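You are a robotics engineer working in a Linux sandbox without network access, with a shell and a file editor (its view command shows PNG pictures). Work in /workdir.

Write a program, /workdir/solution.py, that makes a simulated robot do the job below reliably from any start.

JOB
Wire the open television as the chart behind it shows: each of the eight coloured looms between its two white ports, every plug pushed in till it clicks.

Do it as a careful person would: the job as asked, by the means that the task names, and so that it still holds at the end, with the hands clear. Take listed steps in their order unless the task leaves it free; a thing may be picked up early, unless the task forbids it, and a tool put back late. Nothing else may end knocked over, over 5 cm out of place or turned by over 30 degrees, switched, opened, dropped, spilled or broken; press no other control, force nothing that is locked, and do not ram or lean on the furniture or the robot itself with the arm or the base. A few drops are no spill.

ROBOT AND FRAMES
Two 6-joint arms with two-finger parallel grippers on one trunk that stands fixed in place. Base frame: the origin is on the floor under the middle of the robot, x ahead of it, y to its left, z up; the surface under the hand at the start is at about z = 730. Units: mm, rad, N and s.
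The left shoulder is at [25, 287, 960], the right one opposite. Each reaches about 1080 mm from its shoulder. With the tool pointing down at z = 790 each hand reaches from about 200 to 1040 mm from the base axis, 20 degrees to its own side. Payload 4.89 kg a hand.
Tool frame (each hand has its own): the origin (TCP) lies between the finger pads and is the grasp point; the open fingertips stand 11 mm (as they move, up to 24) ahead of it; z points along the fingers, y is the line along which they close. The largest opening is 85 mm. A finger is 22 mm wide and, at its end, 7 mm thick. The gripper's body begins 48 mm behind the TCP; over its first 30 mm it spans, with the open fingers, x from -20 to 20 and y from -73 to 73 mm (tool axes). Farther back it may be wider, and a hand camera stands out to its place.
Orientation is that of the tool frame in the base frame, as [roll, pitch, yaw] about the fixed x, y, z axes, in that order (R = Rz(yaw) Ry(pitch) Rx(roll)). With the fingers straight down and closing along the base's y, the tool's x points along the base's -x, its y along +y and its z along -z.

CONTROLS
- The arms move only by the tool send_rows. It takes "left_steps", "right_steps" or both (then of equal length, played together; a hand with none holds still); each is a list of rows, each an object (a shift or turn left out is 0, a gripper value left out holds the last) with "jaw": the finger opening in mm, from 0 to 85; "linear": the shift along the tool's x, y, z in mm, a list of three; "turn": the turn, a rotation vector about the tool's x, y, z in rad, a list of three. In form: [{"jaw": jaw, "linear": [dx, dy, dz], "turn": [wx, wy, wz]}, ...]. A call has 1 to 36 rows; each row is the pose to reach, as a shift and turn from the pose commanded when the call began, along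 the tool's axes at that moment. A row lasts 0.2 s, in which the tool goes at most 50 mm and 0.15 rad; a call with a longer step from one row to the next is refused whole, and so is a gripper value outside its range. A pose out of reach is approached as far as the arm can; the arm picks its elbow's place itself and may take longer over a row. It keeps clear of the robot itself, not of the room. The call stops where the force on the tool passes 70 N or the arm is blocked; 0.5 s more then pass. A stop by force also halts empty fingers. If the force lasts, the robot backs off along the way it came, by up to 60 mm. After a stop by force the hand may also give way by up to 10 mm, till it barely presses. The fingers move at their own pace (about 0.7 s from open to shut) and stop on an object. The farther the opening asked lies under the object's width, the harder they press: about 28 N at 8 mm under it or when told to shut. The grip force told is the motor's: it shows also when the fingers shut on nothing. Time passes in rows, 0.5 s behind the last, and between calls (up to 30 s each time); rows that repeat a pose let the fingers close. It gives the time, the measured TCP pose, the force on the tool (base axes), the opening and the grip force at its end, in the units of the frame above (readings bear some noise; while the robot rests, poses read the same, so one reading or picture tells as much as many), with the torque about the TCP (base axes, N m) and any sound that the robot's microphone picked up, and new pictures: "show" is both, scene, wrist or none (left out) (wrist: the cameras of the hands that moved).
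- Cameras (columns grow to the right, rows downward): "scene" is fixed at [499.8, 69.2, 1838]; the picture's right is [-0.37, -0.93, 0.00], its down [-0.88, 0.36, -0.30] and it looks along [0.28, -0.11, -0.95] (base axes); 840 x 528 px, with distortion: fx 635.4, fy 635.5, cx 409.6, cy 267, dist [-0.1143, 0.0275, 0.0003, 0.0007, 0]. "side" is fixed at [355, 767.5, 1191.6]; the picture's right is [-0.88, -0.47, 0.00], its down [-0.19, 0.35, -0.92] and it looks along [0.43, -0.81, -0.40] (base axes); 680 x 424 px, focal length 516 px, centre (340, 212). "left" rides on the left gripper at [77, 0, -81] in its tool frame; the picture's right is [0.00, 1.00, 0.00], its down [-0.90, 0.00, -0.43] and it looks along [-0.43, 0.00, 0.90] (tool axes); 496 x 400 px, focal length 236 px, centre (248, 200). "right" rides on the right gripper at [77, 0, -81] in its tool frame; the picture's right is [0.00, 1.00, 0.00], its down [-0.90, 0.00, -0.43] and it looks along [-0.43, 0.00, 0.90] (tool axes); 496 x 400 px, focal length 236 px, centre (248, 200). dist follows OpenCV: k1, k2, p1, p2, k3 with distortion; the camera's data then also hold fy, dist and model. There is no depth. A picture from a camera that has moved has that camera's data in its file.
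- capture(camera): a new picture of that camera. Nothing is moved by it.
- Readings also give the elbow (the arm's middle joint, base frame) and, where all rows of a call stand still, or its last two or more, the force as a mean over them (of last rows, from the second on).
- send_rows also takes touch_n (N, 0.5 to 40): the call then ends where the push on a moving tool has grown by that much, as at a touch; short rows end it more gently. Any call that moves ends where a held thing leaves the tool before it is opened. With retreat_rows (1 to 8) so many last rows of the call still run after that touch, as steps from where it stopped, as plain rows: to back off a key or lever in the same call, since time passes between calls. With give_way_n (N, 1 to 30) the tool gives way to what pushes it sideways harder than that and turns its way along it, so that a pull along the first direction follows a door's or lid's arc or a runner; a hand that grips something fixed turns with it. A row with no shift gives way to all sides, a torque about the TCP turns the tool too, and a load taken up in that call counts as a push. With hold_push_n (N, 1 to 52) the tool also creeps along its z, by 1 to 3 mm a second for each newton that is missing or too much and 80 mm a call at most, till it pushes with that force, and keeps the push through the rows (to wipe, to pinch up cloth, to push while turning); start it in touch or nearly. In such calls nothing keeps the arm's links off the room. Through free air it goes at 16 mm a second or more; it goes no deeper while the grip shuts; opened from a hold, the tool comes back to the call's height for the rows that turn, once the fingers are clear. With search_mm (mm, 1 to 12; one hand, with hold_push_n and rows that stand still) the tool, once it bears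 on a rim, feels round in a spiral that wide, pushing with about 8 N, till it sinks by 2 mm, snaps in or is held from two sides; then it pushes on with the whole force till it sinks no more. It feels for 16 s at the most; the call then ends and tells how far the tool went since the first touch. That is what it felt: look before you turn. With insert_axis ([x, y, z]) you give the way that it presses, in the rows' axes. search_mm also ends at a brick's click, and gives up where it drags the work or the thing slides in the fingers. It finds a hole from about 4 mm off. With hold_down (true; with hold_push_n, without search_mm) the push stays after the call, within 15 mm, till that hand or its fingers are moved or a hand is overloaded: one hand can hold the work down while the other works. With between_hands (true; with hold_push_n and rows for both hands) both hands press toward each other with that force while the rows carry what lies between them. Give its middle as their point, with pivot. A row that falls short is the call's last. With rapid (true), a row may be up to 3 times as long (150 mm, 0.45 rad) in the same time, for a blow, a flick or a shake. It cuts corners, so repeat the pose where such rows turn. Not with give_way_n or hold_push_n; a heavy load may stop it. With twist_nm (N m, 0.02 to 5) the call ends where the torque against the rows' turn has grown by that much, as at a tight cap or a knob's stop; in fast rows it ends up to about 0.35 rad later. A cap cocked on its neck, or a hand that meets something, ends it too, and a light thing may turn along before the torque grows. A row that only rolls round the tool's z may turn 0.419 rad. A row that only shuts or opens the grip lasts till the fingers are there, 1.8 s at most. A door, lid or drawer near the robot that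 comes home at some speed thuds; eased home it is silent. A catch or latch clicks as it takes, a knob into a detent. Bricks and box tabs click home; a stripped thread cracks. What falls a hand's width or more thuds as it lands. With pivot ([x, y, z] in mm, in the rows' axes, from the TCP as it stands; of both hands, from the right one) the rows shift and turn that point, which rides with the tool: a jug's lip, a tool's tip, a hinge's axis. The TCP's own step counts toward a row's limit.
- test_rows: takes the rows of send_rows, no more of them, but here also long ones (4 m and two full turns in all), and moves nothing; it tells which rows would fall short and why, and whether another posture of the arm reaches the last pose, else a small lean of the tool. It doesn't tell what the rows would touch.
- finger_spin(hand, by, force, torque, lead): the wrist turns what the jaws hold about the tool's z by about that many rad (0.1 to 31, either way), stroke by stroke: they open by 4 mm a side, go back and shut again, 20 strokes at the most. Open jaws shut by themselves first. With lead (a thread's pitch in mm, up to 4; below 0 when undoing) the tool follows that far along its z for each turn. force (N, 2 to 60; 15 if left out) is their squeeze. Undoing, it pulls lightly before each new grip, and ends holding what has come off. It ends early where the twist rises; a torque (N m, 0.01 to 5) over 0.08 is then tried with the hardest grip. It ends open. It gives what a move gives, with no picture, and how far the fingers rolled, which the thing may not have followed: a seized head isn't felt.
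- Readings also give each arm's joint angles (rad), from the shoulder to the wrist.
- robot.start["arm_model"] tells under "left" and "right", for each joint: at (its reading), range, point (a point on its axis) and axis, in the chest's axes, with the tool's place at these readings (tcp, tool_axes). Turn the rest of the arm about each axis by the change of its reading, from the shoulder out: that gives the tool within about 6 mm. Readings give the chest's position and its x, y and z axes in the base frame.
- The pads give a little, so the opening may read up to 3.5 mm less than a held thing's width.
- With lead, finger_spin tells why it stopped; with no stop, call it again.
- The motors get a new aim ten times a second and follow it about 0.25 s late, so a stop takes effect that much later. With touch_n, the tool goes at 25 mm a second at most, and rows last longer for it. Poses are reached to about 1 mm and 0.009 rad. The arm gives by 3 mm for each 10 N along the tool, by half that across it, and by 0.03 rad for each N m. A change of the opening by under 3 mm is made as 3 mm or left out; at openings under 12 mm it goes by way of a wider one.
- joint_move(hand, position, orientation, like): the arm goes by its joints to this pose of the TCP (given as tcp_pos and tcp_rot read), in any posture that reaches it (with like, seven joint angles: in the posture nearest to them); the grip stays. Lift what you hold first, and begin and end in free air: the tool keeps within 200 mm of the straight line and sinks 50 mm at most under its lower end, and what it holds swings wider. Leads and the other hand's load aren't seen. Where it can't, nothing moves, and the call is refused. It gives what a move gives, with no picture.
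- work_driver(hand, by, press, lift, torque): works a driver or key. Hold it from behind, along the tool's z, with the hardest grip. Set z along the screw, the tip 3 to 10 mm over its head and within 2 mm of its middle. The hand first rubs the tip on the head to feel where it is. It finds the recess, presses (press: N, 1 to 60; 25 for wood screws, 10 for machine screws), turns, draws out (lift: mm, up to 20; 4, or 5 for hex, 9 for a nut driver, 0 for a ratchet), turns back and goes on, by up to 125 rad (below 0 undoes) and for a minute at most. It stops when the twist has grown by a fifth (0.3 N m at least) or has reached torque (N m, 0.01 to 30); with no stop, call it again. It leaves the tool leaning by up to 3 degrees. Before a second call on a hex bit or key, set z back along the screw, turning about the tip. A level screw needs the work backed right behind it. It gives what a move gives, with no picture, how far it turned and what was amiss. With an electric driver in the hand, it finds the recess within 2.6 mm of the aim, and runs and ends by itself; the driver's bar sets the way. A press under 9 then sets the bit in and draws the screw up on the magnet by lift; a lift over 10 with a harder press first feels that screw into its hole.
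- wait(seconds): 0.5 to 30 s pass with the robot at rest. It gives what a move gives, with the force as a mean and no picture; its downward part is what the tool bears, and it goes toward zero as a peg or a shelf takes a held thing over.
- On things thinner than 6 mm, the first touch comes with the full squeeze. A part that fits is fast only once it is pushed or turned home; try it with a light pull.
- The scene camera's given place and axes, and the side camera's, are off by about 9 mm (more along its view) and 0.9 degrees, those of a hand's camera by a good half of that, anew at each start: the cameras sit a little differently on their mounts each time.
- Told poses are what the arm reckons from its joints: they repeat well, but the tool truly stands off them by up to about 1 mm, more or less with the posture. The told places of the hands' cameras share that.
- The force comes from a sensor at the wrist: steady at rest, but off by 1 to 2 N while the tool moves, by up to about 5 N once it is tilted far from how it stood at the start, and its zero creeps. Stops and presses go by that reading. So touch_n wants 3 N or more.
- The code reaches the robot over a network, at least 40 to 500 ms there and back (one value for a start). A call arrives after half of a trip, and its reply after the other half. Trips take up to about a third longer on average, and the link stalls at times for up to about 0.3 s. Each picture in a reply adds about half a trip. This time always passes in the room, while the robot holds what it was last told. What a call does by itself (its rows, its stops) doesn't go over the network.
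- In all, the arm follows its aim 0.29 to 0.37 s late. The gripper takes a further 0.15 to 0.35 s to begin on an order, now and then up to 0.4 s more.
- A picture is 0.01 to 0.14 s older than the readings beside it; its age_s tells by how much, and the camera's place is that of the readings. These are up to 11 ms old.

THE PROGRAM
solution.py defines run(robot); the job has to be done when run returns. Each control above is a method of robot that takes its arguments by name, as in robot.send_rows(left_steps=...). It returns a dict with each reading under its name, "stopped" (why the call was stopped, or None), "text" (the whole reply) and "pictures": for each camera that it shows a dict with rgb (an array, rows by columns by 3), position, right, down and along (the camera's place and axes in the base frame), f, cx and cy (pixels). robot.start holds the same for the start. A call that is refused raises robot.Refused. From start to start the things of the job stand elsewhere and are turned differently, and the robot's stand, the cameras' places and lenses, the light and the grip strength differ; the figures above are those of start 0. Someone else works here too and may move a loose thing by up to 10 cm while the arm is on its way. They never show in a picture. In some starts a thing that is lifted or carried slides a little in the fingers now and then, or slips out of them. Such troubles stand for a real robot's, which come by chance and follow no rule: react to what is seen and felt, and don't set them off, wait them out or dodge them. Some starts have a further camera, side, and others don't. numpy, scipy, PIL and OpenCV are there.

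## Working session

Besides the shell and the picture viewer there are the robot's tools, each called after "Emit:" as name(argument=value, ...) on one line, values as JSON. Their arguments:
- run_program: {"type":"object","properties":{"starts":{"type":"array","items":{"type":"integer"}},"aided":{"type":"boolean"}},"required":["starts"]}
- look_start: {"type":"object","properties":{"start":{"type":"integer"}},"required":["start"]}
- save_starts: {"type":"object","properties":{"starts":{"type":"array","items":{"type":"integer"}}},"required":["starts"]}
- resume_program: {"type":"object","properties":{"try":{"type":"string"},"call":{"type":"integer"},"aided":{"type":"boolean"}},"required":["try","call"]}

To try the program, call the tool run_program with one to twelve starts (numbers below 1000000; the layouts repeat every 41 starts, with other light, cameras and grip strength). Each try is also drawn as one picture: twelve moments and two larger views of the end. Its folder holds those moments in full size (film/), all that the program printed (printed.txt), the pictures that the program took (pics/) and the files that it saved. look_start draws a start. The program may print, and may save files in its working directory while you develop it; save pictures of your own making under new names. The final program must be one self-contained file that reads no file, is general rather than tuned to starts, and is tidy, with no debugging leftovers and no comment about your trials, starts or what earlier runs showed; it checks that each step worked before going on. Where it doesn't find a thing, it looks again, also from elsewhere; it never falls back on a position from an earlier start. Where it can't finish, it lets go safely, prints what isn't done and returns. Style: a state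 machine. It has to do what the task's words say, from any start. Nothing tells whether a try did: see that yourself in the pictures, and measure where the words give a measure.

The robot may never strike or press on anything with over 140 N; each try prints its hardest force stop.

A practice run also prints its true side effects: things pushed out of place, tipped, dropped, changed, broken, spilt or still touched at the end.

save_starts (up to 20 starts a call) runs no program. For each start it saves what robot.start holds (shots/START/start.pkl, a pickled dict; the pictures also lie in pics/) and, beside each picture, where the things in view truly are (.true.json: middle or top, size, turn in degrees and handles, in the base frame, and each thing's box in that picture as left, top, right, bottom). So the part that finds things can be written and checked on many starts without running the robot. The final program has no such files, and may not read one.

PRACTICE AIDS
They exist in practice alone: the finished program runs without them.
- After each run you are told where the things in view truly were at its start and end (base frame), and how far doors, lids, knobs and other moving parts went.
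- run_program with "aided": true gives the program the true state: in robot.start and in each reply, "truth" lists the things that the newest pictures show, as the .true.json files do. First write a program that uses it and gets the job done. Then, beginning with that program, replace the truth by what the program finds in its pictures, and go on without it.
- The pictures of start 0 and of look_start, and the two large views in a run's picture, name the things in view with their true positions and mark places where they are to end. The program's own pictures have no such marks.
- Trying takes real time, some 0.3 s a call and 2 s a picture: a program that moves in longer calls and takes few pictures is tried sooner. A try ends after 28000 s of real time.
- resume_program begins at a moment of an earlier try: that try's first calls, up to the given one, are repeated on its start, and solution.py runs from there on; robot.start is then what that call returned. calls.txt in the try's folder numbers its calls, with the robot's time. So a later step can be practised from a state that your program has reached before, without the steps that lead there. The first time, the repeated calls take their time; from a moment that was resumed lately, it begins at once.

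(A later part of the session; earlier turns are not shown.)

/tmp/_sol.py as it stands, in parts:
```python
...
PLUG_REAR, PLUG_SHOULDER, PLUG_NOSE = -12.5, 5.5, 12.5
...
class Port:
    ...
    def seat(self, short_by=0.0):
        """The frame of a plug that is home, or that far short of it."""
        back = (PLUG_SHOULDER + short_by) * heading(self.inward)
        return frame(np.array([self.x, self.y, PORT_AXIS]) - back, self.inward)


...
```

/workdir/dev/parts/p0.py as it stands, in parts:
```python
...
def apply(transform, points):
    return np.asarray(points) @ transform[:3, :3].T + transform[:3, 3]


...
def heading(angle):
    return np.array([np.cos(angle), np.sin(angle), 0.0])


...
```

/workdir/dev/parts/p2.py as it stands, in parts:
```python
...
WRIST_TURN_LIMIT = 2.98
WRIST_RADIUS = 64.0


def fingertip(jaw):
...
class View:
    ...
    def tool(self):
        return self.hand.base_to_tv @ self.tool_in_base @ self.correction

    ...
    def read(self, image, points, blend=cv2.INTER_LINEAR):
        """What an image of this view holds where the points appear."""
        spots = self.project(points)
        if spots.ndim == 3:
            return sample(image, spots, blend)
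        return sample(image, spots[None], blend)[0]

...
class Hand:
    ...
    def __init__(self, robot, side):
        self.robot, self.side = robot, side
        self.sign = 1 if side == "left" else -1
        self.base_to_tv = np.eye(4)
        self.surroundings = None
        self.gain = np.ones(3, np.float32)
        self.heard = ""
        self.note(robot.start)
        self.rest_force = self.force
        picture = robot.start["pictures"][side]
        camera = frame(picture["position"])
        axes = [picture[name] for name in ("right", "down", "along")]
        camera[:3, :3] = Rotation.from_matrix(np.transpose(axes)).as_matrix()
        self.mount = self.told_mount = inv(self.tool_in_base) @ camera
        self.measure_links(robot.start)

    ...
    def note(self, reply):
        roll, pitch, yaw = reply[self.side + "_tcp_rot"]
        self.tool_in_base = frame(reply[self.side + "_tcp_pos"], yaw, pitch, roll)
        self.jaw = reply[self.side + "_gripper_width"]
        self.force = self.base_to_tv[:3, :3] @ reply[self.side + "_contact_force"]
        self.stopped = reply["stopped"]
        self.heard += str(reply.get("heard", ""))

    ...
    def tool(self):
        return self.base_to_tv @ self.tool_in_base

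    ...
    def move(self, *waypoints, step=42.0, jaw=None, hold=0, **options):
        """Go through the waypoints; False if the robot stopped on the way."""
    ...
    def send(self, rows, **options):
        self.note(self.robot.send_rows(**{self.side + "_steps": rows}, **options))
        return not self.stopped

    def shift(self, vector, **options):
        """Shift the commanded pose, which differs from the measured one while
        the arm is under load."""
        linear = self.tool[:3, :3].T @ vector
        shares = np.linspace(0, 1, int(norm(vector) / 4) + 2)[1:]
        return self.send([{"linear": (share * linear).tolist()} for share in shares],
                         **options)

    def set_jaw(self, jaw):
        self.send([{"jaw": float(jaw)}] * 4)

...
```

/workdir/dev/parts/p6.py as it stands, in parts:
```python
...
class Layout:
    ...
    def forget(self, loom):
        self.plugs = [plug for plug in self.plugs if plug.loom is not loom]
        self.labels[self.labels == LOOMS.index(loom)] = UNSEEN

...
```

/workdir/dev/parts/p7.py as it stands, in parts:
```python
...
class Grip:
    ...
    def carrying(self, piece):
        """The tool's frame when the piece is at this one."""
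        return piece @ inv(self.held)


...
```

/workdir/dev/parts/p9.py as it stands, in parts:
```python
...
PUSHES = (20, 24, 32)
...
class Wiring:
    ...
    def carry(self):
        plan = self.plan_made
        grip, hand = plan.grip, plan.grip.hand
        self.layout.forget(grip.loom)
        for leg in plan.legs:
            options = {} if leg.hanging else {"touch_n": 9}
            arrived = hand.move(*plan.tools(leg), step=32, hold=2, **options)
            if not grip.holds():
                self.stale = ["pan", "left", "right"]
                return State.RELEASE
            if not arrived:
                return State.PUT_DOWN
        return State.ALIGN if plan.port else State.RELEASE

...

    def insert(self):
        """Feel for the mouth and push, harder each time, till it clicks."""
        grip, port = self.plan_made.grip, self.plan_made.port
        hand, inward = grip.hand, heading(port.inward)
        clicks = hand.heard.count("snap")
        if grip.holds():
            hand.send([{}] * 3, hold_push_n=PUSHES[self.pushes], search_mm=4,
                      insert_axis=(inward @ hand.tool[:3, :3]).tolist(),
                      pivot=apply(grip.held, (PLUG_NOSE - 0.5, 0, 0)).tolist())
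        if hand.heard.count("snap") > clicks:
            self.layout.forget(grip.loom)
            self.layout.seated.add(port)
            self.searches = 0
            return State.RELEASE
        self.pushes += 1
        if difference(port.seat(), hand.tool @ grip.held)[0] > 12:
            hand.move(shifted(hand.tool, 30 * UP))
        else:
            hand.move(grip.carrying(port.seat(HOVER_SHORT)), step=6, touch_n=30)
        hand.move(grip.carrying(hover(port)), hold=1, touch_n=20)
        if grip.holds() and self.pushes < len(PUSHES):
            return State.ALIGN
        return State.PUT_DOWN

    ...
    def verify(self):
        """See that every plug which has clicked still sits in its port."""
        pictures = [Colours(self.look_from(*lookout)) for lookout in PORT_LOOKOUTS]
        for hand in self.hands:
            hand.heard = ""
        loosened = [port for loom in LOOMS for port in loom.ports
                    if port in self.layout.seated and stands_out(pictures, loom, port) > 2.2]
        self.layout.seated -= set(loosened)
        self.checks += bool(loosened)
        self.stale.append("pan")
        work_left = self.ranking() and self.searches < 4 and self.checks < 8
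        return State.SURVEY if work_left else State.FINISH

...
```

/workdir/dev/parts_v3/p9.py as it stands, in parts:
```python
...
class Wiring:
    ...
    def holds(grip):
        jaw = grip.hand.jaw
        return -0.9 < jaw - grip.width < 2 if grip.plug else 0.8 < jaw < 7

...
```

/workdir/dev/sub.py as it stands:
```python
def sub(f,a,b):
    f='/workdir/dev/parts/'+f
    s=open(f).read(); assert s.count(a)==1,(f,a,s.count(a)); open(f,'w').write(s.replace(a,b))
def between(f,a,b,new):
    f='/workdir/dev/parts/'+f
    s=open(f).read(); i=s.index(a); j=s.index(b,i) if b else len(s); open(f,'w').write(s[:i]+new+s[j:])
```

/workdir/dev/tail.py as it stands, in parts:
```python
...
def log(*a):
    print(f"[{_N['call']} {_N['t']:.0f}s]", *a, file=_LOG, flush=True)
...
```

View /workdir/v/vs.png

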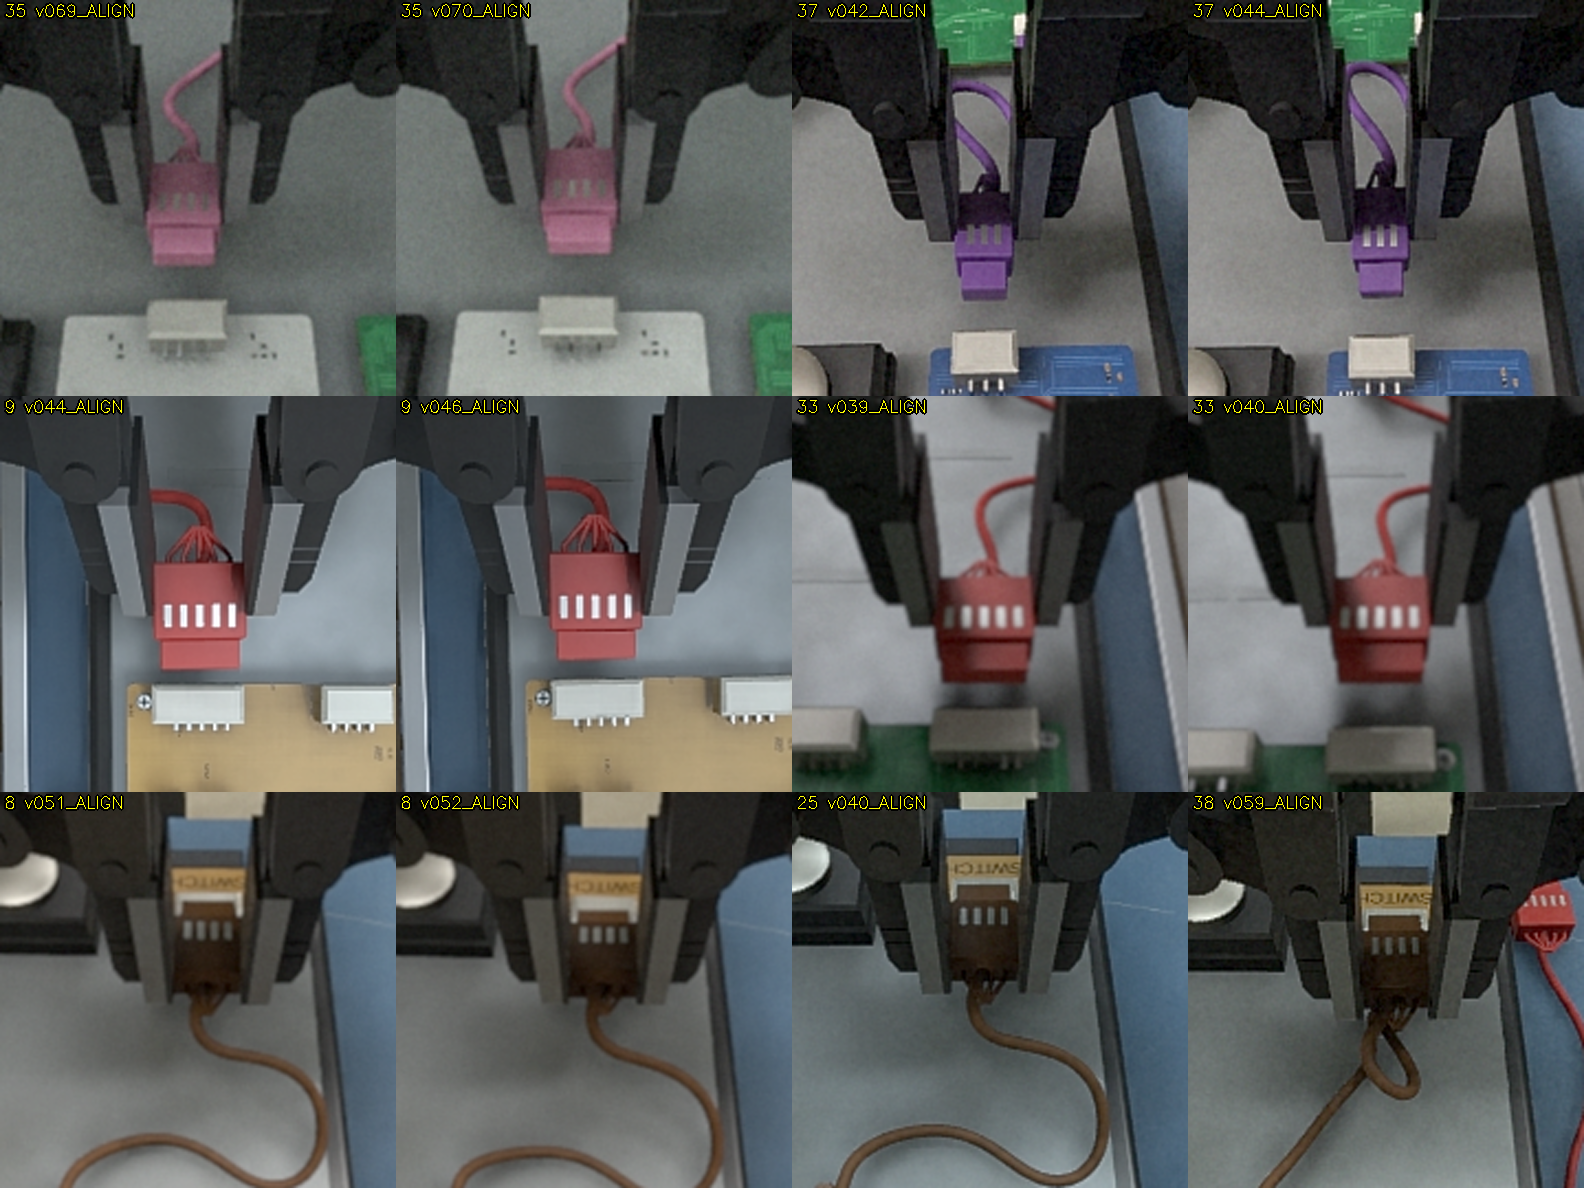

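```bash
cd /workdir/dev; python - <<'E'
import re,glob,numpy as np
from collections import Counter
R=[]
for d in sorted(glob.glob('/workdir/runs/01[35]_*')):
    if d.endswith('start12'): continue
    L=open(d+'/log.txt').read().split('\n'); prev=None
    for l in L:
        m=re.match(r'\[(\d+) (\d+)s\]\s+([lr]) \d+ (.*?)\[(.*?)\] \[(.*?)\] F',l)
        if not m: continue
        t=int(m.group(2)); p=np.array(m.group(5).split(),float)
        if 'hold_' in m.group(4):
            dp=p-prev[1]; ax=np.abs(dp[:2]).argmax()
            R.append(('snap' in l,t-prev[0],abs(dp[ax]),dp[1-ax],dp[2],d.split('start')[1],m.group(1),l.split('jaw')[1][6:60]))
        prev=(t,p)
ok=[r for r in R if r[0]]; print(len(ok),len(R))
print(sorted(Counter(r[1] for r in ok).items()))
for lo,hi in ((0,4),(5,6),(7,9),(10,30)):
    a=np.array([r[2:5] for r in ok if lo<=r[1]<=hi]); print(lo,hi,len(a),a.mean(0).round(2),a.std(0).round(2))
print(Counter(re.sub(r'[-\d.]+','',r[7])[:45] for r in R))
for r in R:
    if not r[0]: print(r[5],r[6],r[1],np.round(r[2:5],1),r[7][:20],end=' | ')
E
```

```text
297 454
[(3, 6), (4, 57), (5, 45), (6, 36), (7, 21), (8, 36), (9, 29), (10, 32), (11, 20), (12, 8), (13, 3), (14, 2), (17, 1), (18, 1)]
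0 4 63 [ 9.17 -0.01  0.67] [0.72 0.52 0.59]
5 6 81 [9.95 0.19 0.76] [1.6  0.57 0.84]
7 9 86 [ 9.33 -0.03  0.64] [1.36 0.58 0.7 ]
10 30 67 [ 9.76 -0.01  0.84] [1.65 0.57 0.88]
Counter({'snap it sank and bears again, or is held from': 297, ' it sank and bears again, or is held from two': 130, '  ouch: [, , ]': 11, '  touch: [, , ]': 8, '  uch: [, , ]': 7, '  ch: [, , ]': 1})
13 160 11 [11.  -1.5  1.8]  it sank and bears a | 13 222 9 [9.8 0.6 2. ]  it sank and bears a | 13 249 17 [6.7 0.1 0.5]   uch: [-4.0, -0.2,  | 13 342 10 [9.  0.8 1. ]  it sank and bears a | 13 348 9 [10.4  0.3  1.7]  it sank and bears a | 13 354 10 [10.6  1.   0.1]  it sank and bears a | 13 382 14 [2.7 1.6 3.8]  it sank and bears a | 13 388 15 [16.3  0.3  6.7]  it sank and bears a | 13 394 15 [14.2  1.8 -2.7]  it sank and bears a | 13 436 11 [8.7 0.2 2.5]  it sank and bears a | 13 461 13 [ 9.6 -0.1  2.4]  it sank and bears a | 13 510 18 [5.5 0.  0.3]   ouch: [-0.1, 2.6,  | 13 560 14 [10.9  1.6  3.1]  it sank and bears a | 14 202 18 [ 5.4 -0.3 -0.1]   uch: [-2.7, -0.2,  | 14 208 14 [8.  1.2 2.6]  it sank and bears a | 14 236 13 [8.2 1.1 2.3]  it sank and bears a | 14 312 12 [ 8.7 -1.2  2.1]  it sank and bears a | 14 318 12 [10.   0.1  1.1]  it sank and bears a | 14 367 14 [ 4.5  1.  -0.4]   touch: [0.4, 1.4,  | 14 465 14 [4.8 0.5 0.7]   touch: [0.8, 1.8,  | 14 471 12 [ 8.6 -1.2  1.4]  it sank and bears a | 14 498 9 [7.9 1.1 3.1]  it sank and bears a | 14 504 12 [ 9.2 -1.6  4.2]  it sank and bears a | 14 532 13 [8.1 0.8 2.8]  it sank and bears a | 14 559 11 [ 8.6 -0.3  1.8]  it sank and bears a | 14 604 12 [ 8.9 -0.2  3.1]  it sank and bears a | 14 610 8 [ 8.8 -0.9  2.1]  it sank and bears a | 14 616 15 [8.9 0.  2.8]   ouch: [-0.7, 6.8,  | 14 638 17 [5.2 0.7 3.3]   touch: [0.3, 4.8,  | 14 660 14 [7.5 0.4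 3.4]  it sank and bears a | 14 666 10 [11.7 -0.3  2.2]  it sank and bears a | 14 688 10 [9.9 0.3 2.4]  it sank and bears a | 14 694 13 [8.4 1.7 2.9]  it sank and bears a | 14 743 17 [6.3 1.3 1.8]   ouch: [-3.4, 1.2,  | 14 782 10 [ 8.4 -0.3  3. ]  it sank and bears a | 23 90 9 [9.4 0.7 2.6]  it sank and bears a | 23 117 7 [8.4 0.1 2. ]  it sank and bears a | 23 123 8 [10.8  0.4  0.7]  it sank and bears a | 23 154 12 [8.8 0.8 1.6]  it sank and bears a | 23 160 10 [ 9.9 -0.9  1.9]  it sank and bears a | 23 166 14 [11.  -0.8  1.6]  it sank and bears a | 23 301 9 [5.  0.8 1.1]  it sank and bears a | 23 307 8 [5.1 0.  0.9]  it sank and bears a | 23 313 8 [8.2 0.1 0.7]  it sank and bears a | 23 334 15 [9.1 0.  3.3]  it sank and bears a | 23 340 11 [9.5 1.8 2.4]  it sank and bears a | 23 514 7 [ 8.1 -0.7  3.6]  it sank and bears a | 23 520 6 [9.  0.5 4.1]  it sank and bears a | 23 526 12 [10.1 -0.3  4. ]  it sank and bears a | 23 575 19 [6.3 0.4 2.4]   touch: [0.4, 4.7,  | 23 581 7 [8.5 0.5 3.6]  it sank and bears a | 23 696 13 [ 7.7 -1.   2.3]  it sank and bears a | 23 724 11 [ 9.8 -0.6  1.4]  it sank and bears a | 29 55 12 [ 8.2 -0.3  2.6]  it sank and bears a | 29 61 16 [8.8 0.6 2.8]  it sank and bears a | 29 92 7 [10.3  0.7  0.6]  it sank and bears a | 29 98 7 [10.8  0.5 -0.4]  it sank and bears a | 29 211 16 [7.5 0.  2.6]  it sank and bears a | 29 217 17 [ 8.2 -0.4  3.7]  it sank and bears a | 29 262 7 [8.6 0.3 1.1]  it sank and bears a | 29 289 9 [9.8 0.2 2.1]  it sank and bears a | 29 317 12 [ 9.5 -0.4  1.2]  it sank and bears a | 29 323 13 [ 9.8 -0.7  1.7]  it sank and bears a | 29 350 11 [10.5  0.5  1.6]  it sank and bears a | 29 401 5 [ 7.9 -0.1  2.8]  it sank and bears a | 4 97 6 [8.7 0.4 2.1]  it sank and bears a | 4 140 7 [10.4  0.4  1.6]  it sank and bears a | 4 146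 15 [ 4.9 -0.2  0.6]  it sank and bears a | 4 188 13 [ 8.8 -1.1  2.6]  it sank and bears a | 4 194 12 [ 8.7 -0.4  2.9]  it sank and bears a | 4 200 11 [11.7 -0.1  2.2]  it sank and bears a | 4 249 8 [8.6 0.5 1.5]  it sank and bears a | 4 255 8 [8.7 0.3 1.2]  it sank and bears a | 4 338 14 [8.  0.8 2.8]  it sank and bears a | 4 344 13 [9.9 1.4 1.4]  it sank and bears a | 4 370 15 [9.  0.6 1.2]  it sank and bears a | 4 376 7 [10.1  0.1  0.5]  it sank and bears a | 4 426 9 [9.7 0.5 0.7]  it sank and bears a | 4 452 9 [9.2 0.6 2.6]  it sank and bears a | 4 481 12 [ 7.8 -0.4  1.6]  it sank and bears a | 4 508 7 [ 9.3 -0.8  1.7]  it sank and bears a | 5 55 12 [ 8.5 -0.4  2.9]  it sank and bears a | 5 61 12 [ 8.2 -0.9  1.9]  it sank and bears a | 5 92 9 [9.3 0.7 0.9]  it sank and bears a | 5 98 17 [10.9  0.7  0.2]   touch: [8.3, 0.2,  | 5 104 7 [10.9  1.   0.2]  it sank and bears a | 5 138 7 [ 9.4 -0.2  1.7]  it sank and bears a | 5 198 12 [9.2 0.1 5.6]  it sank and bears a | 5 204 9 [11.2 -0.3  2.7]  it sank and bears a | 5 266 14 [ 8.2 -0.9  3.6]  it sank and bears a | 5 318 18 [6.3 0.  0.8]   ouch: [-2.7, 0.4,  | 5 346 7 [ 7.7 -0.5  2.2]  it sank and bears a | 5 374 11 [9.4 0.7 1.9]  it sank and bears a | 5 380 17 [10.6  1.   1.8]  it sank and bears a | 5 412 13 [8.8 0.7 3.2]  it sank and bears a | 5 463 8 [ 8.9 -0.2  1.9]  it sank and bears a | 6 53 7 [ 8.5 -0.6  2. ]  it sank and bears a | 6 117 15 [8.4 0.7 3.1]  it sank and bears a | 6 123 13 [8.6 1.2 2.1]  it sank and bears a | 6 129 11 [12.9  0.1  1.3]  it sank and bears a | 6 163 18 [8.6 0.3 3.4]  it sank and bears a | 6 169 13 [10.1  0.9  3.1]  it sank and bears a | 6 196 18 [ 3.6 -0.2 -1.1]   uch: [-1.7, 0.1, - | 6 202 11 [ 8.  -0.2  3.1]  it sank and bears a | 6 361 19 [ 8.  -1.2  4.1]   ouch: [5.8, -1.3,  | 6 367 10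 [ 6.1 -0.2  1.4]  it sank and bears a | 6 373 8 [11.7 -0.4  1. ]  it sank and bears a | 6 394 16 [28.1 -2.3 13. ]   ch: [28.2, -2.3, 1 | 6 496 6 [9.7 0.4 0.7]  it sank and bears a | 6 525 16 [9.4 0.  3.6]  it sank and bears a | 6 531 14 [9.3 0.  2.3]  it sank and bears a | 6 537 12 [15.4 -1.4  1.3]  it sank and bears a | 6 571 7 [9.5 0.1 1.5]  it sank and bears a | 6 577 13 [ 9.2 -0.9  1.9]  it sank and bears a | 6 671 12 [10.2  0.3  2.5]  it sank and bears a | 7 98 7 [8.  0.7 3.1]  it sank and bears a | 7 104 11 [8.  0.7 2. ]  it sank and bears a | 7 132 13 [ 6.4 -0.3  1.8]  it sank and bears a | 7 138 18 [ 4.2 -0.2  0.8]   touch: [2.3, 0.3,  | 7 165 10 [7.9 0.9 2.7]  it sank and bears a | 7 210 12 [ 8.1 -1.   3. ]  it sank and bears a | 7 327 10 [ 8.4 -0.9  2.1]  it sank and bears a | 7 333 9 [11.7 -0.1  0. ]  it sank and bears a | 7 408 18 [6.9 2.1 2.6]   touch: [1.2, 2.6,  | 7 414 10 [11.   0.5  3.3]  it sank and bears a | 7 482 12 [ 8.9 -0.8  1.6]  it sank and bears a | 7 488 15 [ 9.1 -0.5  2.1]  it sank and bears a | 7 494 18 [ 5.2 -1.2 -0.3]   uch: [-0.8, -2.8,  | 7 522 8 [8.9 0.2 1. ]  it sank and bears a | 7 547 13 [9.1 1.5 4.9]  it sank and bears a | 10 408 11 [ 7.2 -0.6  2. ]  it sank and bears a | 15 126 18 [ 6.7 -1.  -1.4]   uch: [3.3, -0.7, - | 15 492 18 [ 5.3 -1.2  0.5]   uch: [-0.9, -2.9,  | 25 54 13 [6.3 0.1 0.7]  it sank and bears a | 25 127 17 [6.4 0.6 0.1]   ouch: [-3.4, 0.5,  | 25 284 18 [3.6 0.5 0.2]   ouch: [0.5, 1.7, - | 25 356 18 [5.  0.1 0.9]   touch: [0.4, 2.1,  | 31 54 17 [2.6 0.  1.3]   ouch: [-0.1, 1.4,  | 31 264 11 [5.1 1.2 0.5]  it sank and bears a | 31 288 15 [ 5.2 -0.7  1.6]  it sank and bears a | 33 121 5 [ 3.2  0.2 -0.1]  it sank and bears a | 33 127 5 [ 2.8  0.1 -0.1]  it sank and bears a | 35 97 18 [ 5.2  0.1 -1.2]   uch: [-2.5, 0.2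, - | 35 233 8 [ 9.4 -1.9  5. ]  it sank and bears a | 35 239 7 [ 9.5 -0.5  5.5]  it sank and bears a | 35 245 8 [ 9.8 -2.   5.7]  it sank and bears a | 37 134 12 [ 4.3  0.4 -0.1]  it sank and bears a | 37 140 11 [6.2 1.2 2. ]  it sank and bears a | 37 146 12 [11.4  0.   1.8]  it sank and bears a | 38 198 17 [ 4.4  0.3 -0.3]   ouch: [-2.2, 0.2,  | 8 164 18 [4.  0.8 2.7]   ouch: [-2.3, 0.8,  | 8 170 13 [7.3 0.8 2. ]  it sank and bears a | 8 176 14 [12.2  0.1  1.6]  it sank and bears a | 9 56 18 [6.  1.7 0.7]   ouch: [1.3, -3.2,  | 9 146 15 [6.7 0.5 2.7]  it sank and bears a | 9 152 11 [ 7.8 -0.2  2.4]  it sank and bears a | 9 158 8 [12.2  0.2  1.1]  it sank and bears a | 
```

```bash
cd /workdir/dev; python - <<'E'
from sub import *
between('p9.py','    def insert(self):','            self.layout.forget(grip.loom)\n            self.layout.seated.add','''    def insert(self):
        """Push till it clicks: straight at first, then feeling for the mouth,
        and harder at each new attempt."""
        grip, port = self.plan_made.grip, self.plan_made.port
        hand, push = grip.hand, PUSHES[self.pushes]
        hand.heard.discard("snap")
        if grip.holds():
            hand.move(grip.carrying(port.seat(-5)), step=1, hold=1, touch_n=push - 6)
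        if grip.holds() and "snap" not in hand.heard:
            hand.move(grip.carrying(port.seat(8)), step=4, touch_n=30)
            hand.send([{}] * 3, hold_push_n=push, search_mm=4,
                      insert_axis=(heading(port.inward) @ hand.tool[:3, :3]).tolist(),
                      pivot=apply(grip.held, (PLUG_NOSE - 0.5, 0, 0)).tolist())
        if "snap" in hand.heard:
''')
sub('p2.py','self.heard = ""','self.heard = set()')
sub('p2.py','''self.heard += str(reply.get("heard", ""))''','''self.heard |= {sound for sound in SOUNDS if sound in str(reply.get("heard"))}''')
sub('p2.py','WRIST_RADIUS = 64.0\n','WRIST_RADIUS = 64.0\nSOUNDS = ("snap", "pop")\n')
sub('p9.py','hand.heard = ""','hand.heard.clear()')
between('p2.py','    def shift(self, vector','    def set_jaw','')
E
grep -n "\.load\b\|rest_force\|\.force" parts/p*.py; cat mk.sh; ./mk.sh "STOP = lambda w, state: _N['t']>2600"
```

```text
parts/p2.py:120:        self.rest_force = self.force
parts/p2.py:143:        self.force = self.base_to_tv[:3, :3] @ reply[self.side + "_contact_force"]
parts/p2.py:153:        return self.force - self.rest_force
#!/bin/bash
# mk.sh [extra python lines]
cd /workdir; cat dev/parts/p?.py dev/tail.py > solution.py; [ -n "$1" ] && echo "$1" >> solution.py
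python -c "import ast;ast.parse(open('solution.py').read())"
```

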